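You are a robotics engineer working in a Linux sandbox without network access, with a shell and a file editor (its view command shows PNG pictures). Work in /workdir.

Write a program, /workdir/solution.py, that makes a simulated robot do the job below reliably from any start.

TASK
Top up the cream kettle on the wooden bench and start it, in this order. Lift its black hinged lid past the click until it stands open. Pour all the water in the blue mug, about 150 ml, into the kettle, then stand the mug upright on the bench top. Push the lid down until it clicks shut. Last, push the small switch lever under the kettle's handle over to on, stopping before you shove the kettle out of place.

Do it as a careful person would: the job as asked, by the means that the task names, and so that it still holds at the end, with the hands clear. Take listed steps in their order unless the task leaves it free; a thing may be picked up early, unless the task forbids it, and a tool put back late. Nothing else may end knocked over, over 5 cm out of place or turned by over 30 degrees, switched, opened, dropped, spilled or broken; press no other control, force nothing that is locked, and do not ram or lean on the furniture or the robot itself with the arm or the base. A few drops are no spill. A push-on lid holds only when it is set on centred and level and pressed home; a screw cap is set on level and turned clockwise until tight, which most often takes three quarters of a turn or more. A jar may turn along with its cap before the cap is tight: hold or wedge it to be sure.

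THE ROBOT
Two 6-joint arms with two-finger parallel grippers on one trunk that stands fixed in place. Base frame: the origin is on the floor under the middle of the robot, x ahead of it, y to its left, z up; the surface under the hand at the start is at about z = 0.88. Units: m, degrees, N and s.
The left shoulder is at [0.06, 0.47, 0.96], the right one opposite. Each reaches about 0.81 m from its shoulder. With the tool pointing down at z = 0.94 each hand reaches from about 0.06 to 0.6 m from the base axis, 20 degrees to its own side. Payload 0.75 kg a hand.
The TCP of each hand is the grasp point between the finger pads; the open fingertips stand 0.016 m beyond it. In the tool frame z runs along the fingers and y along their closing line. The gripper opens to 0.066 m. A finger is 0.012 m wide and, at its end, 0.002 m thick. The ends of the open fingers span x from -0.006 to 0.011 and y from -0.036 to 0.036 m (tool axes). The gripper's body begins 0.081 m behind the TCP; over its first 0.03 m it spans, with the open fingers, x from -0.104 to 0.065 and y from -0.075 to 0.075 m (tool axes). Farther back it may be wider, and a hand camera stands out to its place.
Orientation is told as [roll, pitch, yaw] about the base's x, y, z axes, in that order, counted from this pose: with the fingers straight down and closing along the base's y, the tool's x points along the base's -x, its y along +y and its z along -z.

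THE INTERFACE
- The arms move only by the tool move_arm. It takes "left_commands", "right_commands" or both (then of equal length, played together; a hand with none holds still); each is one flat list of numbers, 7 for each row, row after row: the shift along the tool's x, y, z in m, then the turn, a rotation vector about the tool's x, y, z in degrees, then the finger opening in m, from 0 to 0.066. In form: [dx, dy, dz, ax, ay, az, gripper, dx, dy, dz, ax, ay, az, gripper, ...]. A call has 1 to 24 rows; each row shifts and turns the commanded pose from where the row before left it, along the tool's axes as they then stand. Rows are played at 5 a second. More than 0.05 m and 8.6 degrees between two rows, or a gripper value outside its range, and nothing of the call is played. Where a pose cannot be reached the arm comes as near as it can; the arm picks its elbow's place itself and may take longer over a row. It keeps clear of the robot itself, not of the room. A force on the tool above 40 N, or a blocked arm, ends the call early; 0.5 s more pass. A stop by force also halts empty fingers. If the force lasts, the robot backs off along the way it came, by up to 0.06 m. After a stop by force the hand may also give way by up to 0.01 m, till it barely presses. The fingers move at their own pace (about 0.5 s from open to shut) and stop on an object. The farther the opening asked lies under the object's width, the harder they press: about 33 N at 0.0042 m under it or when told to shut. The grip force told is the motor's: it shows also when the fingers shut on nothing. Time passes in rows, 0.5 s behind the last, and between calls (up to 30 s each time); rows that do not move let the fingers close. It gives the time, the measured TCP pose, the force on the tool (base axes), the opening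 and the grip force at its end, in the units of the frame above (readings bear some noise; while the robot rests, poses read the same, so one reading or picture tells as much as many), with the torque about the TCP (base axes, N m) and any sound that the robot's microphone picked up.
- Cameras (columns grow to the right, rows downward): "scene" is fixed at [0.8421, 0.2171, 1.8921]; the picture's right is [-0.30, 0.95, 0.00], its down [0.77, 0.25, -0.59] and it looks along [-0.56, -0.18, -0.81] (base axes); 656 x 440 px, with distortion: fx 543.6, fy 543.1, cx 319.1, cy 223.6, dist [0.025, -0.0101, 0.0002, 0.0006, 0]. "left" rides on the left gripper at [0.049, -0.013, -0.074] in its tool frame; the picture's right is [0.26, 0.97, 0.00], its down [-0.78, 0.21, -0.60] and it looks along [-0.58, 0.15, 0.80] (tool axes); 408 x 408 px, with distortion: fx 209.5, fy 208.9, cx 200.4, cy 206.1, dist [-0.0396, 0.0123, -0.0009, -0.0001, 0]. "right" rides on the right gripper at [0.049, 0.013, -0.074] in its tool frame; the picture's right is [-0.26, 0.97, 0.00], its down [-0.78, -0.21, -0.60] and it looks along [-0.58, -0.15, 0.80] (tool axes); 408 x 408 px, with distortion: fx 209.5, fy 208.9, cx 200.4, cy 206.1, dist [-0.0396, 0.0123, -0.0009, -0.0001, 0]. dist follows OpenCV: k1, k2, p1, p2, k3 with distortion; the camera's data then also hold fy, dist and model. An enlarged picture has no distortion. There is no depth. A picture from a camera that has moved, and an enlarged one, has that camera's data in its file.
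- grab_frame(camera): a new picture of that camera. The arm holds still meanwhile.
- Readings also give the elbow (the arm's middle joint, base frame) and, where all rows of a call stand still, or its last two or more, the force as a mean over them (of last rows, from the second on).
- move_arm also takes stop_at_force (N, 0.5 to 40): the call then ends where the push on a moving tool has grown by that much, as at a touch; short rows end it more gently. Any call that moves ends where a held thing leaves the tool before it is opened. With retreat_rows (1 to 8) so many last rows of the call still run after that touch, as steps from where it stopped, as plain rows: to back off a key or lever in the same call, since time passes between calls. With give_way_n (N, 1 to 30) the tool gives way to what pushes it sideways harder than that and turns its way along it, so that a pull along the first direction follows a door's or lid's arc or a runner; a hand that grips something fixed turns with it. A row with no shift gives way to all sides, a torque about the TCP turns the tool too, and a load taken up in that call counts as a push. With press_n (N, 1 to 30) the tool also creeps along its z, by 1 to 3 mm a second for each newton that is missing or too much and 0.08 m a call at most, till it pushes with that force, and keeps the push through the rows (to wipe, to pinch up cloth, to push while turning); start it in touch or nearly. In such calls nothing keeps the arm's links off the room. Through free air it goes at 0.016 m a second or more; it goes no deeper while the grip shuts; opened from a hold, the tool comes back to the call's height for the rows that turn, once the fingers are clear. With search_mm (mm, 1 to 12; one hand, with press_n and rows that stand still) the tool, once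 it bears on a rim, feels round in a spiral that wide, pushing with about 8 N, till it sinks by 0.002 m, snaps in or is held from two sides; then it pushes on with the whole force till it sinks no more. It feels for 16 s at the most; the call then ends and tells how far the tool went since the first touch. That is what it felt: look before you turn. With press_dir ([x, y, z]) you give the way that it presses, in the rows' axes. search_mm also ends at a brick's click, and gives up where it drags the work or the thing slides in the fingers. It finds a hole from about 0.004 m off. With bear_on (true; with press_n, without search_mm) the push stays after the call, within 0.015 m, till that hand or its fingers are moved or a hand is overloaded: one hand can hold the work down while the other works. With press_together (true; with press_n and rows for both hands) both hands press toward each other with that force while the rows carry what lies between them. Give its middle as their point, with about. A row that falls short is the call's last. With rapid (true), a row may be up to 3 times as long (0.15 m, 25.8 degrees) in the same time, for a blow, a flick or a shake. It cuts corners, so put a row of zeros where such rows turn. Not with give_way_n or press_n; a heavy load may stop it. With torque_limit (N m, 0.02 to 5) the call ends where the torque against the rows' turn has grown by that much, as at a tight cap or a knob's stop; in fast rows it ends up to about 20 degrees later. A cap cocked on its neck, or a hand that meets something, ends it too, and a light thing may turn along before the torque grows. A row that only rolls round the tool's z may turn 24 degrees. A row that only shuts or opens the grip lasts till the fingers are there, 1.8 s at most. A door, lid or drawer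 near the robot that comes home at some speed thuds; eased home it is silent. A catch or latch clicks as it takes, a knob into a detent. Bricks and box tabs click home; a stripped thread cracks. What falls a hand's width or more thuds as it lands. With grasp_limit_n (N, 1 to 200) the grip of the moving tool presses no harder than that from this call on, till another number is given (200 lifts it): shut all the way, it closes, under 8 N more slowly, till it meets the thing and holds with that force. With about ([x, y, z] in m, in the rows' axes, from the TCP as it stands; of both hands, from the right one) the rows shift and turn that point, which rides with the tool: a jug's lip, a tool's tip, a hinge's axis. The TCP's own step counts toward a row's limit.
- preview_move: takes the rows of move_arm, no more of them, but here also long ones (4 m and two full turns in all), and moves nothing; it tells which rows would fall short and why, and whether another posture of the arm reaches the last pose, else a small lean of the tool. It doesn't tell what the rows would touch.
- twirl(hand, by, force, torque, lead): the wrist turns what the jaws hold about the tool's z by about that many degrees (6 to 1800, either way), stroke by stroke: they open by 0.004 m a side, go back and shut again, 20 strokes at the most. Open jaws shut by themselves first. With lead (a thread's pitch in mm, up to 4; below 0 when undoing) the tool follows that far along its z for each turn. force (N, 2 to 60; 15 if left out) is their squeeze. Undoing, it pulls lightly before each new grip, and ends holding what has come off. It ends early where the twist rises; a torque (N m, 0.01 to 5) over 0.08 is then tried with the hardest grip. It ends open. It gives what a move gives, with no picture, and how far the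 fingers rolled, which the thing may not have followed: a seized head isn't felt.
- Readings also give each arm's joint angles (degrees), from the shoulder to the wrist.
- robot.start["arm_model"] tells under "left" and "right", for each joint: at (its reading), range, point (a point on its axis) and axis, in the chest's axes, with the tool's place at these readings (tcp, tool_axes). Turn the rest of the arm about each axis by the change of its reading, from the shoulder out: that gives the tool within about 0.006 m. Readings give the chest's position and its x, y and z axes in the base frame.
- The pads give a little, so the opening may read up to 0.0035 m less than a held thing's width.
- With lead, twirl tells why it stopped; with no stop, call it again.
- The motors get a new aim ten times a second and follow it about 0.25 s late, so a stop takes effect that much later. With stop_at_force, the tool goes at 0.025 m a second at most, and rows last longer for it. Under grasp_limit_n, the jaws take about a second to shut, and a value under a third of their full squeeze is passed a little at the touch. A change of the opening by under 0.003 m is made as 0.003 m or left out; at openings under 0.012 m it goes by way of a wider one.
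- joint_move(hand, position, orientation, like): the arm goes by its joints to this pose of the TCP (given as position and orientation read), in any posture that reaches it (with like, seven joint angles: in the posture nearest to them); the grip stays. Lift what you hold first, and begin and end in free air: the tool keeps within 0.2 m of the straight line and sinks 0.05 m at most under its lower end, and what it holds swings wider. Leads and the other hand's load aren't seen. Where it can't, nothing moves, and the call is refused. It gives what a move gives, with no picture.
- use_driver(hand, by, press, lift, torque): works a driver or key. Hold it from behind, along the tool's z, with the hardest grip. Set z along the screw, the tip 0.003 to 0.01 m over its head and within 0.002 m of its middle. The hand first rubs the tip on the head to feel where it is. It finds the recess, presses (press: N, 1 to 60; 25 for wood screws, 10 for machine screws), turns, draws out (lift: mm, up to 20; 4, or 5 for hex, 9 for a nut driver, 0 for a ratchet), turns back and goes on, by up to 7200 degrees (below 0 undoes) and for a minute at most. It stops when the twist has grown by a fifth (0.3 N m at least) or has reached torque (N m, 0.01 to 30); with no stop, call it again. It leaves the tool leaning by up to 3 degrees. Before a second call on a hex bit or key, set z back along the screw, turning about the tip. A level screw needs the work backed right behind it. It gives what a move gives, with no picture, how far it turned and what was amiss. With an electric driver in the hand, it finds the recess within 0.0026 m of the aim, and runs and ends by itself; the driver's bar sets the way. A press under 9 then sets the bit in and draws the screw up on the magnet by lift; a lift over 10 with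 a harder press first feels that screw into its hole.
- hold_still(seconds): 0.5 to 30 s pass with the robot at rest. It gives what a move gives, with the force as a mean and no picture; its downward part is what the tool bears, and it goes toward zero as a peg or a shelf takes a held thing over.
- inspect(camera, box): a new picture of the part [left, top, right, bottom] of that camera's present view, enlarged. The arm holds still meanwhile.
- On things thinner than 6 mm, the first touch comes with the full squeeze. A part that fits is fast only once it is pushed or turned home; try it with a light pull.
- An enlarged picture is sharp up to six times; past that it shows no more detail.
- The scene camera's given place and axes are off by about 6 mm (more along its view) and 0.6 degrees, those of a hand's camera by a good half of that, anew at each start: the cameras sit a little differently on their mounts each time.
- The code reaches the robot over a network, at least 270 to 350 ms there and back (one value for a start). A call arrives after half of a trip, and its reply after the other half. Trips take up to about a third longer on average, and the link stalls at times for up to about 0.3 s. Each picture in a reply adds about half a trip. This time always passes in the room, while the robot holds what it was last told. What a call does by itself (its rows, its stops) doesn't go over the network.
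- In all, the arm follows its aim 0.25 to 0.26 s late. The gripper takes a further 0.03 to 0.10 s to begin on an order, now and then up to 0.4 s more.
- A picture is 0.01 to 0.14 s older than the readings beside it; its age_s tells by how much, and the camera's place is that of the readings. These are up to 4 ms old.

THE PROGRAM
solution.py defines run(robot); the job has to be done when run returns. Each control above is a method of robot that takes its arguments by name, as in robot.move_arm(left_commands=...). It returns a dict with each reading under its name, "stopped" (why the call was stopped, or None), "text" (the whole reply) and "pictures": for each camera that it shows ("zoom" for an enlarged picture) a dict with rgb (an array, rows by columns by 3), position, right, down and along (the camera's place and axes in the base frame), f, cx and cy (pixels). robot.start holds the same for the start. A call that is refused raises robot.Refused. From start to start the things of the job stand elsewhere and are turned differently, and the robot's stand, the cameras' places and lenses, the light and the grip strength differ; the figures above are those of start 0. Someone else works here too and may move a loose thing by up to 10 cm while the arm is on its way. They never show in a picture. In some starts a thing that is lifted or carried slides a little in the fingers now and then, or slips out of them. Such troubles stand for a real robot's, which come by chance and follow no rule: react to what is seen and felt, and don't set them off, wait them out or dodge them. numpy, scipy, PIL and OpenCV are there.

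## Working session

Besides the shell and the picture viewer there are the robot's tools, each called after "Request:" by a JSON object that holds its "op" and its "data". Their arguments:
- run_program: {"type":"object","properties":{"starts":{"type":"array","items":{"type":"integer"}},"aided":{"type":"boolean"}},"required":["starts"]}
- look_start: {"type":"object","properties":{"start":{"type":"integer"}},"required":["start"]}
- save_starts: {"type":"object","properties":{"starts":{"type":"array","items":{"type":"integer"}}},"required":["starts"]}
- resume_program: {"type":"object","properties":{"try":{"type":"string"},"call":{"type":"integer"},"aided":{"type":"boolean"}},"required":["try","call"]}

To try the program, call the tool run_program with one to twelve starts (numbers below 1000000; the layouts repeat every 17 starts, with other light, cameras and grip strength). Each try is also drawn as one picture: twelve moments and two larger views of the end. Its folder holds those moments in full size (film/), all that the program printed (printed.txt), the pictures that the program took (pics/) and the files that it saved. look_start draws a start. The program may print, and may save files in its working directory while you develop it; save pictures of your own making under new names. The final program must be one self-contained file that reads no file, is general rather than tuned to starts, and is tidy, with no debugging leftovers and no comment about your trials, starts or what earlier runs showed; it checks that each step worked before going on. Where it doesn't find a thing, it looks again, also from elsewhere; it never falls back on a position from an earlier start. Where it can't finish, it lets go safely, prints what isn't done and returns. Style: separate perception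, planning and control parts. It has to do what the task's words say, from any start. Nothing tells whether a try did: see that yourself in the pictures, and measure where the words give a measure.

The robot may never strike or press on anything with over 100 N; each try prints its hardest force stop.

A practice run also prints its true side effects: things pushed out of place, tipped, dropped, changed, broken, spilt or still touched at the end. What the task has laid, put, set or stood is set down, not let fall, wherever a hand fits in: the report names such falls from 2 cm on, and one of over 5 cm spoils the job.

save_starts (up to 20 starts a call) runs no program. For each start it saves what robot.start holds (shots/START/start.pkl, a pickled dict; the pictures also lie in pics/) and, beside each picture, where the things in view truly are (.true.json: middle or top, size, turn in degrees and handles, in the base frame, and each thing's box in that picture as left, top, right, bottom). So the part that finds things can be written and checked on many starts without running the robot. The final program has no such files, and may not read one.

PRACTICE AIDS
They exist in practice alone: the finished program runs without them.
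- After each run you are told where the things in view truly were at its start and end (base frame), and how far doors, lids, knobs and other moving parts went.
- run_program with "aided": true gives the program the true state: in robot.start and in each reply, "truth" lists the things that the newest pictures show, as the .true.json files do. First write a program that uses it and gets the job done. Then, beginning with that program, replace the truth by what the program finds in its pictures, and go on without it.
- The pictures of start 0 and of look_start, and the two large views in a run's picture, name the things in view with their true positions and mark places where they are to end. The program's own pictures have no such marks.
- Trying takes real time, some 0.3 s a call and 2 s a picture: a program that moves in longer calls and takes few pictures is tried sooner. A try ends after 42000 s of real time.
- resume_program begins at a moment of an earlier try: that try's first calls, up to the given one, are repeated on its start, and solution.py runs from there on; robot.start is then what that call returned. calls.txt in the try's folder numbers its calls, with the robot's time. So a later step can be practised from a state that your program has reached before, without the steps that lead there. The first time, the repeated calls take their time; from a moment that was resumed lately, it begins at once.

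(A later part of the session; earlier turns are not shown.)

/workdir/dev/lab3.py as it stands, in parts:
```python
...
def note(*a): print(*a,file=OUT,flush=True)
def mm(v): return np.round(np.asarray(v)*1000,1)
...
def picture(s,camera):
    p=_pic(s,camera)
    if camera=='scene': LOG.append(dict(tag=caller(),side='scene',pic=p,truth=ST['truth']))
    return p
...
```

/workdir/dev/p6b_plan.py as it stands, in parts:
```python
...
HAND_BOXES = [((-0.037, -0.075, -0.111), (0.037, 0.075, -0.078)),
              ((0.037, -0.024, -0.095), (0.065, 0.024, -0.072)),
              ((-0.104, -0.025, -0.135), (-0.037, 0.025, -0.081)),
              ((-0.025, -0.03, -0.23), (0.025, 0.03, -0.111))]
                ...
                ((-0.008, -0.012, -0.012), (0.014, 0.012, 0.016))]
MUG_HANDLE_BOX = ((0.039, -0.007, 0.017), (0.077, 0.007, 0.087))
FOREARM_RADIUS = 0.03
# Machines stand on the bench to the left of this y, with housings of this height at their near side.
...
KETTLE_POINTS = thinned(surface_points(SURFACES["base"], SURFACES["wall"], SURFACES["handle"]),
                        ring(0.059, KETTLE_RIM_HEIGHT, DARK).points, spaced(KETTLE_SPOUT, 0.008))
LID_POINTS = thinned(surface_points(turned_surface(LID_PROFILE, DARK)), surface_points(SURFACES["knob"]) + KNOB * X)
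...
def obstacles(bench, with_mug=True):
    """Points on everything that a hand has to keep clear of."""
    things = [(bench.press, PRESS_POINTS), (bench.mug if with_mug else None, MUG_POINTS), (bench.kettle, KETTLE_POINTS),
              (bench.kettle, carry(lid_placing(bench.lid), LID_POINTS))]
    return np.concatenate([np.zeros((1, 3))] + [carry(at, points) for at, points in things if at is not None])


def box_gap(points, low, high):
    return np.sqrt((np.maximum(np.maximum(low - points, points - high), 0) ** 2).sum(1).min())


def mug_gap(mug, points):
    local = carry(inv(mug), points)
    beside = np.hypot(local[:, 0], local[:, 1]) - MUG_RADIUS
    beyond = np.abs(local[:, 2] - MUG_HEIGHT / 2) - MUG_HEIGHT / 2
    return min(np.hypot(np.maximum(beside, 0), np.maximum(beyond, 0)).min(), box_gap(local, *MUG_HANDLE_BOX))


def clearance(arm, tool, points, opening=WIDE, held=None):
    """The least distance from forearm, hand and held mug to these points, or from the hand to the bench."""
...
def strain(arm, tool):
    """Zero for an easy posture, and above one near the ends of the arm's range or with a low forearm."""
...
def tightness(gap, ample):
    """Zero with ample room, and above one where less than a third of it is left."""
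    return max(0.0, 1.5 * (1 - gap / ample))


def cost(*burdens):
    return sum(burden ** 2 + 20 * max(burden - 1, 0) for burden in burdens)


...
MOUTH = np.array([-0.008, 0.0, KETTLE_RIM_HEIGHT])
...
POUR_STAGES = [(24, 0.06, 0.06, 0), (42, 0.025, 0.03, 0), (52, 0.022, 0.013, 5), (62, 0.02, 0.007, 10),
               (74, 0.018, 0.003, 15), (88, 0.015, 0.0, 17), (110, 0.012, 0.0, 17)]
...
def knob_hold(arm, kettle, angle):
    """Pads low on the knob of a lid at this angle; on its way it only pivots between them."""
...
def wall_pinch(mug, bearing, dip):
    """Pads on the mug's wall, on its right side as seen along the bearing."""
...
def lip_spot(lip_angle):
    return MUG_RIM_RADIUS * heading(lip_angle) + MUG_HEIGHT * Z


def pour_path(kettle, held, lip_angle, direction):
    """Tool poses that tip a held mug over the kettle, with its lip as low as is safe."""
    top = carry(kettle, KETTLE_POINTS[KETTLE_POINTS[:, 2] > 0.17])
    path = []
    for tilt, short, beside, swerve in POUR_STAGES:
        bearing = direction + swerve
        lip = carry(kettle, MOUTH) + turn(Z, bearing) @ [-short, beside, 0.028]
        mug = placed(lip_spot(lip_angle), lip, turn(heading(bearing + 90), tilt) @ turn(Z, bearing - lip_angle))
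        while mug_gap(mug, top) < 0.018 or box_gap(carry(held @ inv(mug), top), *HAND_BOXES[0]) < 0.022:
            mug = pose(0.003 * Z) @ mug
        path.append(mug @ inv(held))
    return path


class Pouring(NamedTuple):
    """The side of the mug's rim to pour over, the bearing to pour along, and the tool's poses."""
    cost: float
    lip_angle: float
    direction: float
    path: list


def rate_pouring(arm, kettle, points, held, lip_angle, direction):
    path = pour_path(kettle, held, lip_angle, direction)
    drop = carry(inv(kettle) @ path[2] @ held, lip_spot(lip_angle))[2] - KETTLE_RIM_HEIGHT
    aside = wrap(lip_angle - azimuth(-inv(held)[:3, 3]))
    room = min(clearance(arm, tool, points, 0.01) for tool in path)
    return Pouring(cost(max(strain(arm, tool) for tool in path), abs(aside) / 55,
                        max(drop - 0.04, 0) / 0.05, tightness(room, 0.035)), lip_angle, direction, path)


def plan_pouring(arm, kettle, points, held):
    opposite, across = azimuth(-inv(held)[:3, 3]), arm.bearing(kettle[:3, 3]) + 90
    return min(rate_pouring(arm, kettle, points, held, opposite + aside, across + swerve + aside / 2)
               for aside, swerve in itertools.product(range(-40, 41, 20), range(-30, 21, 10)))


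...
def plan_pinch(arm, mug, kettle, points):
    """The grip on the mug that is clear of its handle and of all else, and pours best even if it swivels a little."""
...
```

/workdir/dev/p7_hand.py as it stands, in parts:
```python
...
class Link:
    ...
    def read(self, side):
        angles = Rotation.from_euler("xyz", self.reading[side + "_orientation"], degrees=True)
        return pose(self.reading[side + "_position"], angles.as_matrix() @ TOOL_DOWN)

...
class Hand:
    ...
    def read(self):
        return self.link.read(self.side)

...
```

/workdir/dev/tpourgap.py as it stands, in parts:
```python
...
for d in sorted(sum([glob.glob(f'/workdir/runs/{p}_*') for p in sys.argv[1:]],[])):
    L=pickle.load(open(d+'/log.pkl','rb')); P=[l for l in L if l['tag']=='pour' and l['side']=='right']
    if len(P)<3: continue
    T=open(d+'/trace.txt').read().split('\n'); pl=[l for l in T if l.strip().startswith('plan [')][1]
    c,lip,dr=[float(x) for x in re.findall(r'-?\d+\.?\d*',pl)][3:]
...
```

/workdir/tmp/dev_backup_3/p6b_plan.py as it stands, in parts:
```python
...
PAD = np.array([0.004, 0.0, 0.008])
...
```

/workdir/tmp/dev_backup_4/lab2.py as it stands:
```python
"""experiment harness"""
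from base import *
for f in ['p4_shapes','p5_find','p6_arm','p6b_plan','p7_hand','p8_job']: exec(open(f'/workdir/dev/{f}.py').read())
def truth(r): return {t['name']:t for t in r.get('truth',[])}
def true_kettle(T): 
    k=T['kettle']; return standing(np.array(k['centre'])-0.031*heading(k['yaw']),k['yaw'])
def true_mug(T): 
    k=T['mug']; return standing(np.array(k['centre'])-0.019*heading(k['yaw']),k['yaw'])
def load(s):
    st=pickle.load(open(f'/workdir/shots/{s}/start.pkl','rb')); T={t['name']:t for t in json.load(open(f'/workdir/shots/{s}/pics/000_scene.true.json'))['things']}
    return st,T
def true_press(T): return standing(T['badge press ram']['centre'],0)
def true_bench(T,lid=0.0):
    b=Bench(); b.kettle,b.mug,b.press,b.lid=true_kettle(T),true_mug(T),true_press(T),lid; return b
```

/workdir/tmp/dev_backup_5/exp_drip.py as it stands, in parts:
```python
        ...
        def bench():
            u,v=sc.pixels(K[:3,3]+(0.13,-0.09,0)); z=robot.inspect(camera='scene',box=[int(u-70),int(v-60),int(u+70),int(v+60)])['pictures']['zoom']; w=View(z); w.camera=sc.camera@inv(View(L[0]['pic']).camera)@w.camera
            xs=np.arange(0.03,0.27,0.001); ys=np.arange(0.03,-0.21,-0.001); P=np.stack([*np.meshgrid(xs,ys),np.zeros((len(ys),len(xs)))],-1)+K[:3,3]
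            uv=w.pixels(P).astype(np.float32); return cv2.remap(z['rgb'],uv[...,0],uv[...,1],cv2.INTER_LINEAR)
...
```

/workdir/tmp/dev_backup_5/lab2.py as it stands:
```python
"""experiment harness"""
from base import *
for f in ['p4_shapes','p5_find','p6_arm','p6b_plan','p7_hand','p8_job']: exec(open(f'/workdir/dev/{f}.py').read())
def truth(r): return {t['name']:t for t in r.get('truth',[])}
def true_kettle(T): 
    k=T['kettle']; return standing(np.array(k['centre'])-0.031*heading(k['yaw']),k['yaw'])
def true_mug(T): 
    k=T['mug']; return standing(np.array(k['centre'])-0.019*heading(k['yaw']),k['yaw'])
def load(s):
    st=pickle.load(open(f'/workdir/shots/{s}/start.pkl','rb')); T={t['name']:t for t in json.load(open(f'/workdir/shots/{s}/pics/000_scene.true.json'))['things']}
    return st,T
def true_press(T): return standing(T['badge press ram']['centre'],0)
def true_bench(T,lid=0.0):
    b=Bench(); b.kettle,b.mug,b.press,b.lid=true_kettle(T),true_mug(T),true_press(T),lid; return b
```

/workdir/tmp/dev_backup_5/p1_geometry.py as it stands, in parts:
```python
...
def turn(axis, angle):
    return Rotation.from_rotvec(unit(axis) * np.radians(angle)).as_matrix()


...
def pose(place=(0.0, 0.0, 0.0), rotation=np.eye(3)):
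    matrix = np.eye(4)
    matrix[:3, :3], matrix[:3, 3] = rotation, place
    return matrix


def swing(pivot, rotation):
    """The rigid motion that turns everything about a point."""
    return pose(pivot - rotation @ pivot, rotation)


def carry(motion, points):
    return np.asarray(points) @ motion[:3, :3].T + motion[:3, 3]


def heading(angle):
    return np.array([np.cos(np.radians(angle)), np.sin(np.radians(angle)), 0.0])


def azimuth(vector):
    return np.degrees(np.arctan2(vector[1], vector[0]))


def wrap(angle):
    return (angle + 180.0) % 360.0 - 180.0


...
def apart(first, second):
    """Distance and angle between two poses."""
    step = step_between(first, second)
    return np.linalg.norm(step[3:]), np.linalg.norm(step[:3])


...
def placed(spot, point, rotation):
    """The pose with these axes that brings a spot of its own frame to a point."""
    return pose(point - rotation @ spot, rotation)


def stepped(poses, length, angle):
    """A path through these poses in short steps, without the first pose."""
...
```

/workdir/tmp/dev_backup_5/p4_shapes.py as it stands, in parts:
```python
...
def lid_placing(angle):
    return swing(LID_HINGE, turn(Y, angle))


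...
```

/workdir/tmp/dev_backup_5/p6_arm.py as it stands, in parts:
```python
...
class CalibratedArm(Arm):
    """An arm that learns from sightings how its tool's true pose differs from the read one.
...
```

```bash
cd /workdir; sed -i "s/if l.strip().startswith('plan \[')\]\[1\]/if l.strip().startswith('plan [')][:2][-1]/; s/if l\['tag'\]=='pour' and l\['side'\]=='right'\]/if l['tag']=='pour' and l['side']=='right' and 'fit' in l]/" dev/tpourgap.py; grep -h " pour \| plan \[" runs/036_start228/trace.txt runs/035_start18/trace.txt; sed -n '/def pour(/,/finally/p' dev/p8_job.py | head -5;  python3 dev/tpourgap.py 031 035 036
```

```text
21 107.1 pour l sup 0.74 280 shift 3.0 0.4 
22 114.8 pour l sup 0.77 291 shift 1.7 0.3 
23 114.8 pour held 1.01 74 dip 54 depth 15.8 ahead 2.2 roll 1.1 tilt 24/24 err [1.1 1.8 1.6] g 0.0053 str 0.81
    plan [  0.3  77.3 137. ] [  0.4  77.3 137. ]
24 119.8 pour held 0.91 66 dip 54 depth 15.1 ahead 1.5 roll 0.3 tilt 41/41 err [ 1.5  3.1 -2.7] g 0.0053 str 0.89
    plan [  0.4  77.3 137. ] [  0.4  77.3 137. ]
25 129.7 pour held 0.89 80 dip 57 depth 14.1 ahead -1.7 roll -0.5 tilt 109/108 err [ 6.   1.  -9.4] g 0.0039 str 0.72
14 72.0 pour l sup 0.70 265 shift 1.6 0.4 
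15 78.9 pour l sup 0.70 266 shift 1.0 0.2 
16 78.9 pour held 0.91 41 dip 49 depth 19.8 ahead 5.8 roll 0.9 tilt 24/24 err [ 3.1 -1.7  1.7] g 0.0067 str 0.74
    plan [  0.4 128.3 137.1] [  0.4 128.3 137.1]
17 84.0 pour held 0.91 43 dip 49 depth 19.4 ahead 5.4 roll 1.2 tilt 42/41 err [ 4.  -1.4  0.9] g 0.0067 str 0.80
    plan [  0.4 128.3 137.1] [  0.4 128.3 137.1]
18 93.8 pour held 0.87 40 dip 49 depth 19.5 ahead 5.1 roll 0.1 tilt 108/108 err [ 1.9 -1.3 -1.8] g 0.0067 str 0.66
    def pour(self):
        """Tip the mug to just short of pouring, then on in one sweep: a slow trickle would run down its wall."""
        hand, kettle, points = self.right, self.bench.kettle, obstacles(self.bench, with_mug=False)
        plan = self.feasible(plan_pouring(hand.arm, kettle, points, hand.held))
        self.check_kettle()
031_start18 cost 0.4 lid [ 53. 111.  29.  85.  37.  34.  33.   0.] at tilt 102 kettle [22. 78. 17.] end 32.0 off [-1.  1.  0.] err [ 2. -0. -0.]
031_start211 cost 0.4 lid [ 50. 107.  27.  82.  33.  32.  32.   1.] at tilt 107 kettle [23. 79. 15.] end 34.0 off [ 1. -3. -0.] err [ 4. -1. -6.]
031_start218 cost 1.1 lid [ 44. 118.  41.  87.  43.  42.  43.  15.] at tilt 110 kettle [22. 58. 17.] end 44.0 off [ 1. -3.  2.] err [ 6. -1. -5.]
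031_start226 cost 0.4 lid [ 57. 114.  26.  87.  40.  37.  35.   0.] at tilt 77 kettle [24. 77. 17.] end 40.0 off [ 4. -5. -1.] err [12. -5. -2.]
031_start231 cost 0.4 lid [ 58. 112.  32.  90.  39.  34.  32.  23.] at tilt 110 kettle [23. 78. 16.] end 30.0 off [-2.  2.  3.] err [ 7. -6. -3.]
031_start255 cost 0.5 lid [ 52. 110.  26.  82.  37.  35.  34.  23.] at tilt 110 kettle [23. 83. 17.] end 35.0 off [-1. -1.  0.] err [ 1.  5. -3.]
035_start18 cost 0.4 lid [ 50. 108.  26.  81.  34.  33.  33.   0.] at tilt 110 kettle [22. 77. 16.] end 34.0 off [ 1. -1. -1.] err [ 2. -1. -2.]
035_start202 cost 0.5 lid [ 47. 104.  22.  78.  30.  30.  32.   7.] at tilt 104 kettle [23. 81. 15.] end 30.0 off [ 1. -0. -1.] err [ 0.  7. -1.]
035_start214 cost 0.4 lid [ 52. 107.  27.  84.  34.  31.  31.  23.] at tilt 110 kettle [23. 78. 14.] end 30.0 off [ 1.  1. -1.] err [ 8. -1. -0.]
035_start231 cost 0.4 lid [ 54. 109.  34.  86.  36.  33.  31.  24.] at tilt 110 kettle [22. 80. 15.] end 31.0 off [-0.  0.  1.] err [ 4. -2. -1.]
035_start232 cost 0.7 lid [ 52. 106.  26.  84.  33.  30.  31.  23.] at tilt 110 kettle [23. 82. 14.] end 31.0 off [-1.  0.  3.] err [-1.  2. -6.]
035_start248 cost 0.5 lid [ 51. 107.  31.  83.  33.  31.  31.  24.] at tilt 110 kettle [23. 78. 13.] end 31.0 off [-1.  0. -0.] err [ 7. -0. -1.]
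035_start278 cost 0.4 lid [ 51. 110.  28.  84.  36.  34.  33.   0.] at tilt 96 kettle [23. 74. 17.] end 35.0 off [-1. -2. -2.] err [ 2. -3. -8.]
036_start204 cost 0.5 lid [ 49. 101.  23.  82.  28.  24.  24.  24.] at tilt 74 kettle [23. 90. 14.] end 24.0 off [ 1. -1. -1.] err [-8. 13.  5.]
036_start207 cost 0.3 lid [ 43. 104.  27.  76.  30.  30.  33.  23.] at tilt 110 kettle [25. 83. 14.] end 30.0 off [ 0. -1. -1.] err [ 6. -4. -1.]
036_start209 cost 0.3 lid [ 50. 108.  24.  81.  34.  32.  33.   0.] at tilt 88 kettle [24. 76. 15.] end 121.0 off [  67. -133.  -63.] err [ 4. -5.  3.]
036_start213 cost 0.4 lid [ 52. 109.  23.  83.  36.  34.  34.   8.] at tilt 110 kettle [23. 76. 15.] end 35.0 off [-0. -1.  1.] err [ 2.  5. -5.]
036_start216 cost 0.6 lid [ 62. 115.  40.  96.  42.  36.  31.  24.] at tilt 110 kettle [22. 75. 16.] end 31.0 off [-0.  0.  3.] err [ 2.  1. -4.]
036_start228 cost 0.4 lid [ 48. 107.  25.  79.  33.  32.  33.   0.] at tilt 88 kettle [23. 82. 17.] end 36.0 off [ 3. -5. -3.] err [ 6.  1. -9.]
```

```bash
cd /workdir; cat dev/tplan.py; python3 - <<'E'
p='dev/p6b_plan.py'; s=open(p).read()
s=s.replace('''    room = min(clearance(arm, tool, points, 0.01) for tool in path)
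    return Pouring(cost(max(strain(arm, tool) for tool in path), abs(aside) / 55,
                        max(drop - 0.04, 0) / 0.05, tightness(room, 0.035)), lip_angle, direction, path)
''','''    room = min(clearance(arm, tool, points, 0.01) for tool in path)
    off_lid = min(mug_gap(tool @ held, carry(kettle @ lid_placing(LID_OPEN), LID_POINTS)) for tool in path)
    return Pouring(cost(max(strain(arm, tool) for tool in path), abs(aside) / 55, max(drop - 0.04, 0) / 0.05,
                        tightness(room, 0.035), tightness(off_lid - 0.005, 0.018)), lip_angle, direction, path)
''')
open(p,'w').write(s)
E
cat > dev/tplan2.py <<'E'
from lab2 import *
np.set_printoptions(precision=0,suppress=True,linewidth=200)
rng=np.random.default_rng(0)
for s in range(17):
    st,T=load(s)
    if 'mug' not in T or 'badge press ram' not in T: continue
    arm=CalibratedArm(st,'right'); b=true_bench(T,82.0); pts=obstacles(b,with_mug=False); o=f'{s:2d} '
    for extra in eval(sys.argv[1]):
        mug=b.mug@pose(rotation=turn(Z,extra)); t=time.time()
        p=plan_pinch(arm,mug,b.kettle,pts); t=time.time()-t
        held=swing(PAD,turn(Y,-3))@inv(wall_pinch(mug,p.bearing,p.dip))@mug; q=plan_pouring(arm,b.kettle,pts,held)
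        lid=carry(b.kettle@lid_placing(82),LID_POINTS); fine=stepped(q.path,0.01,3)
        o+='| pinch %.1f h%4.0f d%d pour %.1f aside %3.0f dir %3.0f lid %2.0f hand %2.0f %.1fs '%(p.cost,wrap(azimuth(mug[:,0])-p.bearing+90),p.dip,q.cost,wrap(q.lip_angle-azimuth(-inv(held)[:3,3])),q.direction,1000*min(mug_gap(t@held,lid) for t in fine),1000*min(clearance(arm,t,pts,0.01) for t in fine),t)
    print(o,flush=True)
E
python3 dev/tplan2.py "[0]"
```

```text
from lab2 import *
for s in eval(sys.argv[1]):
    st,T=load(s); b=true_bench(T,82); K,M=b.kettle,b.mug; R=CalibratedArm(st,'right'); t=time.time()
    pts=obstacles(b,False); o=plan_pinch(R,M,K,pts); G=wall_pinch(M,*o[1:]); t1=time.time()-t
    x='%d %.2f sw %d dip %d h %d room %.3f %.1fs'%(s,o.cost,round(o.bearing-R.bearing(M[:3,3])),o.dip,wrap(azimuth(M[:,0])-o.bearing+90),clearance(R,G,pts,0.035),t1)
    for sw in eval(sys.argv[2]):
        held=swing(PAD,turn(Y,sw))@inv(G)@M; pl=plan_pouring(R,K,pts,held); path=pl.path; aside=round(wrap(pl.lip_angle-azimuth(-inv(held)[:3,3])))
        x+=' | %.2f a%d s%d str %.2f rm %.0f'%(pl.cost,aside,round(pl.direction-R.bearing(K[:3,3])-90-aside/2),max(R.stretch(p) for p in path),1000*min(clearance(R,p,pts,0.01) for p in path))
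    print(x)
 0 | pinch 0.3 h -73 d38 pour 0.6 aside   0 dir 133 lid 21 hand 24 3.3s 
 1 | pinch 0.0 h  54 d54 pour 1.2 aside  20 dir 138 lid 15 hand 21 3.2s 
 2 | pinch 0.9 h -62 d46 pour 0.5 aside   0 dir 137 lid 21 hand 22 3.1s 
 3 | pinch 0.1 h -92 d46 pour 0.5 aside   0 dir 137 lid 21 hand 21 3.2s 
 4 | pinch 0.3 h 131 d38 pour 0.6 aside   0 dir 125 lid 18 hand 22 3.5s 
 5 | pinch 0.0 h  74 d54 pour 1.2 aside  20 dir 138 lid 15 hand 21 3.2s 
 6 | pinch 0.2 h  73 d38 pour 0.8 aside  20 dir 119 lid 21 hand 22 3.2s 
 7 | pinch 0.3 h  91 d38 pour 1.0 aside  20 dir 115 lid 22 hand 19 3.4s 
 8 | pinch 0.3 h  98 d38 pour 1.1 aside  20 dir 125 lid 15 hand 24 3.6s 
 9 | pinch 0.5 h  43 d38 pour 0.7 aside   0 dir 124 lid 18 hand 20 3.3s 
10 | pinch 0.2 h-109 d38 pour 0.3 aside   0 dir 129 lid 22 hand 24 3.4s 
11 | pinch 0.3 h -74 d38 pour 0.5 aside   0 dir 133 lid 21 hand 24 3.3s 
12 | pinch 0.2 h -97 d38 pour 0.7 aside   0 dir 137 lid 21 hand 24 3.3s 
13 | pinch 0.2 h  68 d38 pour 1.1 aside  20 dir 132 lid 16 hand 23 3.4s 
14 | pinch 1.2 h -65 d38 pour 0.8 aside   0 dir 137 lid 21 hand 24 3.4s 
15 | pinch 0.3 h 130 d38 pour 0.6 aside   0 dir 124 lid 19 hand 20 3.7s 
16 | pinch 0.6 h-141 d46 pour 1.1 aside   0 dir 148 lid 21 hand 22 3.8s 
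```

```bash
cd /workdir; python3 - <<'E'
p='dev/p6b_plan.py'; s=open(p).read()
s=s.replace('''    local = carry(inv(mug), points)
    beside = np.hypot(local[:, 0], local[:, 1]) - MUG_RADIUS
    beyond = np.abs(local[:, 2] - MUG_HEIGHT / 2) - MUG_HEIGHT / 2
    return min(np.hypot(np.maximum(beside, 0), np.maximum(beyond, 0)).min(), box_gap(local, *MUG_HANDLE_BOX))
''','''    """The least distance from these points to the mug: a cylinder, with a round disc for its handle."""
    x, y, z = carry(inv(mug), points).T
    beside, beyond = np.hypot(x, y) - MUG_RADIUS, np.abs(z - MUG_HEIGHT / 2) - MUG_HEIGHT / 2
    off_handle = np.hypot(np.maximum(np.hypot(x - MUG_RADIUS, z - 0.052) - 0.0315, 0), y) - 0.008
    return min(np.hypot(np.maximum(beside, 0), np.maximum(beyond, 0)).min(), off_handle.min())
''')
s=s.replace("MUG_HANDLE_BOX = ((0.039, -0.007, 0.017), (0.077, 0.007, 0.087))\n","")
s=s.replace("tightness(off_lid - 0.005, 0.018)","tightness(off_lid, 0.024)")
open(p,'w').write(s)
E
python3 dev/tpourgap.py 031 035 036 | cut -c1-110; python3 dev/tplan2.py "[0]"
```

```text
031_start18 cost 0.4 lid [ 53. 111.  29.  85.  37.  34.  33.   2.] at tilt 110 kettle [22. 78. 17.] end 32.0 o
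031_start211 cost 0.4 lid [ 50. 107.  27.  82.  33.  32.  32.   6.] at tilt 110 kettle [23. 79. 15.] end 34.0 
031_start218 cost 1.1 lid [ 44. 118.  41.  87.  43.  42.  43.  15.] at tilt 110 kettle [22. 58. 17.] end 44.0 
031_start226 cost 0.4 lid [ 57. 114.  26.  87.  40.  37.  35.  -8.] at tilt 110 kettle [24. 77. 17.] end 40.0 
031_start231 cost 0.4 lid [ 58. 112.  32.  90.  39.  34.  32.  23.] at tilt 110 kettle [23. 78. 16.] end 30.0 
031_start255 cost 0.5 lid [ 52. 110.  26.  82.  37.  35.  34.  23.] at tilt 110 kettle [23. 83. 17.] end 35.0 
035_start18 cost 0.4 lid [ 50. 108.  26.  81.  34.  33.  33.   3.] at tilt 110 kettle [22. 77. 16.] end 34.0 o
035_start202 cost 0.5 lid [ 47. 104.  22.  78.  30.  30.  32.  14.] at tilt 110 kettle [23. 81. 14.] end 30.0 
035_start214 cost 0.4 lid [ 52. 107.  27.  84.  34.  31.  31.  23.] at tilt 110 kettle [23. 78. 14.] end 30.0 
035_start231 cost 0.4 lid [ 54. 109.  33.  86.  36.  33.  31.  24.] at tilt 110 kettle [22. 77. 15.] end 31.0 
035_start232 cost 0.7 lid [ 52. 106.  26.  84.  33.  30.  31.  23.] at tilt 110 kettle [23. 82. 14.] end 31.0 
035_start248 cost 0.5 lid [ 51. 107.  31.  83.  33.  31.  31.  24.] at tilt 110 kettle [23. 78. 13.] end 31.0 
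035_start278 cost 0.4 lid [ 51. 110.  28.  84.  36.  34.  33.   1.] at tilt 110 kettle [23. 74. 17.] end 35.0 
036_start204 cost 0.5 lid [ 49. 101.  23.  82.  28.  24.  24.  24.] at tilt 74 kettle [23. 90. 14.] end 24.0 o
036_start207 cost 0.3 lid [ 43. 104.  26.  76.  30.  30.  33.  23.] at tilt 110 kettle [25. 80. 14.] end 30.0 
036_start209 cost 0.3 lid [ 50. 108.  24.  81.  34.  32.  33.  -2.] at tilt 110 kettle [24. 76. 15.] end 121.0
036_start213 cost 0.4 lid [ 52. 109.  23.  83.  36.  34.  34.  11.] at tilt 110 kettle [23. 76. 15.] end 35.0 
036_start216 cost 0.6 lid [ 62. 115.  40.  96.  42.  36.  31.  24.] at tilt 110 kettle [22. 75. 16.] end 31.0 
036_start228 cost 0.4 lid [ 48. 107.  25.  79.  33.  32.  33.  -1.] at tilt 110 kettle [23. 82. 17.] end 36.0 
 0 | pinch 0.3 h -73 d38 pour 0.6 aside   0 dir 133 lid 21 hand 24 3.1s 
 1 | pinch 0.0 h  54 d54 pour 1.1 aside  20 dir 138 lid 15 hand 21 3.2s 
 2 | pinch 0.9 h -62 d46 pour 0.5 aside   0 dir 137 lid 21 hand 22 3.1s 
 3 | pinch 0.1 h-122 d46 pour 0.4 aside   0 dir 137 lid 21 hand 24 3.0s 
 4 | pinch 0.3 h 131 d38 pour 0.4 aside   0 dir 125 lid 22 hand 22 3.2s 
 5 | pinch 0.0 h  74 d54 pour 1.1 aside  20 dir 138 lid 15 hand 21 3.1s 
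 6 | pinch 0.0 h  53 d54 pour 1.0 aside  20 dir 139 lid 14 hand 22 3.1s 
 7 | pinch 0.3 h  91 d38 pour 1.0 aside  20 dir 115 lid 22 hand 19 3.2s 
 8 | pinch 0.3 h  98 d38 pour 0.9 aside  20 dir 125 lid 16 hand 24 3.2s 
 9 | pinch 0.5 h  43 d38 pour 0.5 aside   0 dir 134 lid 17 hand 24 3.1s 
10 | pinch 0.2 h-109 d38 pour 0.4 aside   0 dir 129 lid 22 hand 24 3.3s 
11 | pinch 0.3 h -74 d38 pour 0.5 aside   0 dir 133 lid 21 hand 24 3.1s 
12 | pinch 0.2 h -97 d38 pour 0.7 aside   0 dir 137 lid 21 hand 24 3.1s 
13 | pinch 0.1 h  68 d46 pour 1.2 aside  20 dir 142 lid 14 hand 23 3.1s 
14 | pinch 1.2 h -65 d38 pour 0.8 aside   0 dir 137 lid 21 hand 24 3.0s 
15 | pinch 0.3 h 130 d38 pour 0.6 aside   0 dir 124 lid 23 hand 19 3.1s 
16 | pinch 0.7 h-141 d38 pour 0.9 aside   0 dir 128 lid 22 hand 24 3.3s 
```

```bash
cd /workdir; python3 - <<'E'
p='dev/p6b_plan.py'; s=open(p).read()
a=s.index('def pour_path('); b=s.index('class Pouring')
s=s[:a]+'''def pour_path(kettle, held, lip_angle, direction):
    """Tool poses that tip a held mug over the kettle, clear of the lid and with its lip as low as is safe."""
    top = carry(kettle, KETTLE_POINTS[KETTLE_POINTS[:, 2] > 0.17])
    lid = carry(kettle @ lid_placing(LID_OPEN), LID_POINTS)
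    path = []
    for tilt, short, beside, swerve in POUR_STAGES:
        bearing = direction + swerve
        lip = carry(kettle, MOUTH) + turn(Z, bearing) @ [-short, beside, 0.028]
        mug = placed(lip_spot(lip_angle), lip, turn(heading(bearing + 90), tilt) @ turn(Z, bearing - lip_angle))
        while mug_gap(mug, lid) < 0.013:
            mug = pose(-0.002 * kettle[:3, 0]) @ mug
        while mug_gap(mug, top) < 0.018 or box_gap(carry(held @ inv(mug), top), *HAND_BOXES[0]) < 0.022:
            mug = pose(0.003 * Z) @ mug
        path.append(mug @ inv(held))
    return path


'''+s[b:]
a=s.index('def rate_pouring('); b=s.index('def plan_pouring')
s=s[:a]+'''def rate_pouring(arm, kettle, points, held, lip_angle, direction):
    path = pour_path(kettle, held, lip_angle, direction)
    first_lip, last_lip = (carry(inv(kettle) @ tool @ held, lip_spot(lip_angle)) for tool in (path[2], path[-1]))
    drop, stray = first_lip[2] - KETTLE_RIM_HEIGHT, np.hypot(*last_lip[:2])
    aside = wrap(lip_angle - azimuth(-inv(held)[:3, 3]))
    room = min(clearance(arm, tool, points, 0.01) for tool in path)
    return Pouring(cost(max(strain(arm, tool) for tool in path), abs(aside) / 45, max(drop - 0.04, 0) / 0.05,
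                        max(stray - 0.02, 0) / 0.022, tightness(room, 0.035)), lip_angle, direction, path)


'''+s[b:]
open(p,'w').write(s)
p='dev/tplan2.py'; s=open(p).read()
s=s.replace("    print(o,flush=True)","        o+=str(np.array([np.hypot(*carry(inv(b.kettle)@t@held,lip_spot(q.lip_angle))[:2]) for t in q.path[2:]])*1000)\n    print(o,flush=True)")
open(p,'w').write(s)
E
python3 dev/tplan2.py "[0]"
```

```text
 0 | pinch 0.3 h -73 d38 pour 0.5 aside   0 dir 133 lid 21 hand 24 3.0s [33. 28. 24. 20. 17.]
 1 | pinch 0.0 h  54 d54 pour 0.8 aside  20 dir 138 lid 15 hand 21 3.0s [33. 28. 24. 20. 17.]
 2 | pinch 0.9 h -62 d46 pour 0.4 aside   0 dir 137 lid 21 hand 22 2.9s [33. 28. 24. 20. 17.]
 3 | pinch 0.1 h-122 d46 pour 0.4 aside   0 dir 137 lid 21 hand 24 3.0s [33. 28. 24. 20. 17.]
 4 | pinch 0.2 h 131 d46 pour 0.5 aside   0 dir 135 lid 20 hand 22 3.1s [33. 28. 24. 20. 17.]
 5 | pinch 0.1 h 104 d46 pour 0.5 aside -20 dir 148 lid 13 hand 23 3.0s [33. 27. 23. 22. 22.]
 6 | pinch 0.0 h  53 d54 pour 0.7 aside  20 dir 139 lid 14 hand 22 3.0s [33. 28. 24. 20. 17.]
 7 | pinch 0.2 h 121 d46 pour 0.5 aside   0 dir 135 lid 12 hand 20 3.0s [33. 28. 24. 20. 17.]
 8 | pinch 0.2 h 118 d38 pour 0.3 aside   0 dir 135 lid 10 hand 24 3.0s [33. 28. 24. 20. 17.]
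 9 | pinch 0.4 h  53 d38 pour 0.4 aside   0 dir 134 lid 18 hand 25 2.7s [33. 28. 24. 20. 24.]
10 | pinch 0.2 h-109 d38 pour 0.3 aside   0 dir 129 lid 22 hand 24 2.8s [33. 28. 25. 21. 18.]
11 | pinch 0.3 h -74 d38 pour 0.5 aside   0 dir 133 lid 21 hand 24 2.7s [33. 28. 24. 20. 17.]
12 | pinch 0.2 h -97 d38 pour 0.6 aside   0 dir 137 lid 21 hand 24 2.8s [33. 28. 24. 20. 17.]
13 | pinch 0.2 h  58 d38 pour 0.7 aside   0 dir 132 lid 17 hand 24 2.8s [33. 28. 24. 20. 25.]
14 | pinch 1.2 h -65 d38 pour 0.7 aside   0 dir 137 lid 21 hand 24 2.8s [33. 28. 24. 20. 17.]
15 | pinch 0.2 h 130 d46 pour 0.6 aside   0 dir 134 lid 21 hand 19 3.0s [33. 28. 24. 20. 17.]
16 | pinch 0.7 h-141 d38 pour 0.9 aside   0 dir 128 lid 22 hand 24 3.0s [33. 28. 25. 21. 18.]
```

```bash
cd /workdir; cat > solution.py <<'E'
import sys; sys.path.insert(0,'/workdir/dev')
import lab3
from lab3 import *
def state(s,a):
    s.link.picture('scene'); T=ST['truth']; k=T['kettle']; K=s.bench.kettle; goal=knob_hold(s.left.arm,K,a)
    off=(K@lid_placing(a))[:3,:3].T@(s.left.tool-goal)[:3,3]
    note('SW',a,'lid',T.get('kettle lid',{}).get('now'),'kettle',k['centre'],k['yaw'],k.get('tilt'),'off(lid axes)',mm(off),'turn',round(apart(s.left.tool,goal)[1],1),'way',s.left.way,'trim',s.left.trim.round(1),'q',np.round(s.left.arm.angles(s.left.read),1))
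_sw=Job.swing_lid
def swing_lid(s,angles):
    angles=list(angles)
    if angles[0]<30: return _sw(s,angles)
    state(s,80)
    for a in angles: _sw(s,[a]); state(s,a)
Job.swing_lid=swing_lid
def switch_on(s): pass
Job.switch_on=switch_on
E
```

```text
(no output)
```

Request:
{"op": "run_program", "data": {"starts": [228,226,18], "aided": true}}

```text
start 228: the program ran to its end; ended at 179 s after 114 calls; force stops 0; side effects: none; picture: runs/037_start228/film.png
truly, at the start (base frame, m): kettle lid middle [0.449, -0.071, 1.095], turned to -0.0 degrees (shut 0.0, open 82.0); mug middle [0.329, -0.343, 0.927], turned 73.0 degrees; kettle middle [0.45, -0.043, 0.994], turned 90.0 degrees; merchandise bench top [0.615, -0.35, 0.88], turned -90.0 degrees; kettle switch middle [0.547, -0.019, 0.918], turned to -0.0 degrees (shut 0.0, open 14.0); heat press heat knob middle [0.4, 0.477, 0.932], turned to 0.0 degrees (shut 0.0, open 270.0); heat press power switch middle [0.406, 0.427, 0.934], turned to -12.0 degrees (shut -12.0, open 12.0); badge blank middle [0.35, -0.654, 0.882], turned -90.0 degrees; badge press ram middle [0.565, -0.3, 1.027], slid to -0.0 (shut 0.0, open 0.078); badge blank middle [0.44, -0.654, 0.882], turned -90.0 degrees; heat press lid middle [0.579, 0.7, 1.217], turned to 55.0 degrees (shut -1.0, open 55.0); badge press lever middle [0.621, -0.3, 1.255], turned to -0.0 degrees (shut 0.0, open 60.0); badge blank middle [0.53, -0.654, 0.882], turned -90.0 degrees
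truly, at the end (base frame, m): kettle lid middle [0.448, -0.067, 1.095], turned to -0.0 degrees (shut 0.0, open 82.0); mug middle [0.325, -0.342, 0.927], turned 75.0 degrees; kettle middle [0.449, -0.039, 0.994], turned 88.0 degrees; merchandise bench top [0.615, -0.35, 0.88], turned -90.0 degrees; kettle switch middle [0.546, -0.018, 0.918], turned to 0.0 degrees (shut 0.0, open 14.0); badge press ram middle [0.565, -0.3, 1.027], slid to -0.0 (shut 0.0, open 0.078); badge press lever middle [0.621, -0.3, 1.255], turned to -0.0 degrees (shut 0.0, open 60.0); kettle base middle [0.45, -0.074, 0.891], turned 90.0 degrees
truly, parts that move: kettle lid turns from 0 (shut) to 82 (open) degrees: -0 at the start, -0 to 81.9 on the way, -0 at the end; kettle switch turns from 0 (shut) to 14 (open) degrees: -0 at the start, -0 to -0 on the way, 0 at the end; heat press heat knob turns from 0 (shut) to 270 (open) degrees: 0 at the start, 0 to 0 on the way, 0 at the end; heat press power switch turns from -12 (shut) to 12 (open) degrees: -12 at the start, -12 to -12 on the way, -12 at the end; badge press ram slides from 0 (shut) to 78 (open) mm: -0 at the start, -0 to -0 on the way, -0 at the end; heat press lid turns from -1 (shut) to 55 (open) degrees: 55 at the start, 55 to 55 on the way, 55 at the end; badge press lever turns from 0 (shut) to 60 (open) degrees: -0 at the start, -0 to -0 on the way, -0 at the end
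Done.

start 226: the program ran to its end; ended at 187 s after 118 calls; force stops 0; side effects: none; picture: runs/037_start226/film.png
truly, at the start (base frame, m): kettle lid middle [0.399, -0.095, 1.095], turned to -0.0 degrees (shut 0.0, open 82.0); mug middle [0.463, -0.272, 0.927], turned 11.0 degrees; kettle middle [0.4, -0.067, 0.994], turned 90.0 degrees; merchandise bench top [0.565, -0.5, 0.88], turned -90.0 degrees; kettle switch middle [0.497, -0.043, 0.918], turned to -0.0 degrees (shut 0.0, open 14.0); heat press lid middle [0.529, 0.55, 1.217], turned to 55.0 degrees (shut -1.0, open 55.0); badge press ram middle [0.515, -0.45, 1.027], slid to -0.0 (shut 0.0, open 0.078); heat press heat knob middle [0.35, 0.327, 0.932], turned to 0.0 degrees (shut 0.0, open 270.0); badge press lever middle [0.571, -0.45, 1.255], turned to -0.0 degrees (shut 0.0, open 60.0); heat press power switch middle [0.356, 0.277, 0.934], turned to -12.0 degrees (shut -12.0, open 12.0); badge blank middle [0.3, -0.678, 0.882], turned -90.0 degrees; badge blank middle [0.39, -0.678, 0.882], turned -90.0 degrees; badge blank middle [0.48, -0.678, 0.882], turned -90.0 degrees
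truly, at the end (base frame, m): kettle lid middle [0.395, -0.091, 1.095], turned to -0.0 degrees (shut 0.0, open 82.0); mug middle [0.464, -0.273, 0.927], turned 7.0 degrees; kettle middle [0.397, -0.063, 0.994], turned 87.0 degrees; kettle switch middle [0.495, -0.044, 0.918], turned to 0.0 degrees (shut 0.0, open 14.0); heat press power switch middle [0.356, 0.277, 0.934], turned to -12.0 degrees (shut -12.0, open 12.0); heat press heat knob middle [0.35, 0.327, 0.932], turned to 0.0 degrees (shut 0.0, open 270.0); kettle base middle [0.399, -0.098, 0.891], turned 90.0 degrees; badge press ram middle [0.515, -0.45, 1.027], slid to -0.0 (shut 0.0, open 0.078); badge press lever middle [0.571, -0.45, 1.255], turned to -0.0 degrees (shut 0.0, open 60.0)
truly, parts that move: kettle lid turns from 0 (shut) to 82 (open) degrees: -0 at the start, -0 to 82 on the way, -0 at the end; kettle switch turns from 0 (shut) to 14 (open) degrees: -0 at the start, -0 to -0 on the way, 0 at the end; heat press lid turns from -1 (shut) to 55 (open) degrees: 55 at the start, 55 to 55 on the way, 55 at the end; badge press ram slides from 0 (shut) to 78 (open) mm: -0 at the start, -0 to -0 on the way, -0 at the end; heat press heat knob turns from 0 (shut) to 270 (open) degrees: 0 at the start, 0 to 0 on the way, 0 at the end; badge press lever turns from 0 (shut) to 60 (open) degrees: -0 at the start, -0 to -0 on the way, -0 at the end; heat press power switch turns from -12 (shut) to 12 (open) degrees: -12 at the start, -12 to -12 on the way, -12 at the end
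Done.

start 18: the program ran to its end; ended at 177 s after 113 calls; force stops 0; side effects: none; picture: runs/037_start18/film.png
truly, at the start (base frame, m): kettle lid middle [0.399, -0.095, 1.095], turned to -0.0 degrees (shut 0.0, open 82.0); mug middle [0.366, -0.346, 0.927], turned -22.0 degrees; kettle middle [0.4, -0.067, 0.994], turned 90.0 degrees; merchandise bench top [0.565, -0.4, 0.88], turned -90.0 degrees; kettle switch middle [0.497, -0.043, 0.918], turned to -0.0 degrees (shut 0.0, open 14.0); heat press heat knob middle [0.35, 0.427, 0.932], turned to 0.0 degrees (shut 0.0, open 270.0); heat press power switch middle [0.356, 0.377, 0.934], turned to -12.0 degrees (shut -12.0, open 12.0); badge press ram middle [0.515, -0.35, 1.027], slid to -0.0 (shut 0.0, open 0.078); heat press lid middle [0.529, 0.65, 1.217], turned to 55.0 degrees (shut -1.0, open 55.0); badge press lever middle [0.571, -0.35, 1.255], turned to -0.0 degrees (shut 0.0, open 60.0); badge blank middle [0.3, -0.678, 0.882], turned -90.0 degrees; badge blank middle [0.39, -0.678, 0.882], turned -90.0 degrees; badge blank middle [0.48, -0.678, 0.882], turned -90.0 degrees
truly, at the end (base frame, m): kettle lid middle [0.396, -0.096, 1.095], turned to -0.0 degrees (shut 0.0, open 82.0); mug middle [0.365, -0.347, 0.927], turned -24.0 degrees; kettle middle [0.398, -0.068, 0.994], turned 88.0 degrees; merchandise bench top [0.565, -0.4, 0.88], turned -90.0 degrees; kettle switch middle [0.495, -0.048, 0.918], turned to 0.0 degrees (shut 0.0, open 14.0); badge press ram middle [0.515, -0.35, 1.027], slid to -0.0 (shut 0.0, open 0.078); badge press lever middle [0.571, -0.35, 1.255], turned to -0.0 degrees (shut 0.0, open 60.0); kettle base middle [0.401, -0.099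, 0.891], turned 89.0 degrees; heat press power switch middle [0.356, 0.377, 0.934], turned to -12.0 degrees (shut -12.0, open 12.0)
truly, parts that move: kettle lid turns from 0 (shut) to 82 (open) degrees: -0 at the start, -0 to 82 on the way, -0 at the end; kettle switch turns from 0 (shut) to 14 (open) degrees: -0 at the start, -0 to -0 on the way, 0 at the end; heat press heat knob turns from 0 (shut) to 270 (open) degrees: 0 at the start, 0 to 0 on the way, 0 at the end; heat press power switch turns from -12 (shut) to 12 (open) degrees: -12 at the start, -12 to -12 on the way, -12 at the end; badge press ram slides from 0 (shut) to 78 (open) mm: -0 at the start, -0 to -0 on the way, -0 at the end; heat press lid turns from -1 (shut) to 55 (open) degrees: 55 at the start, 55 to 55 on the way, 55 at the end; badge press lever turns from 0 (shut) to 60 (open) degrees: -0 at the start, -0 to -0 on the way, -0 at the end
Done.
```

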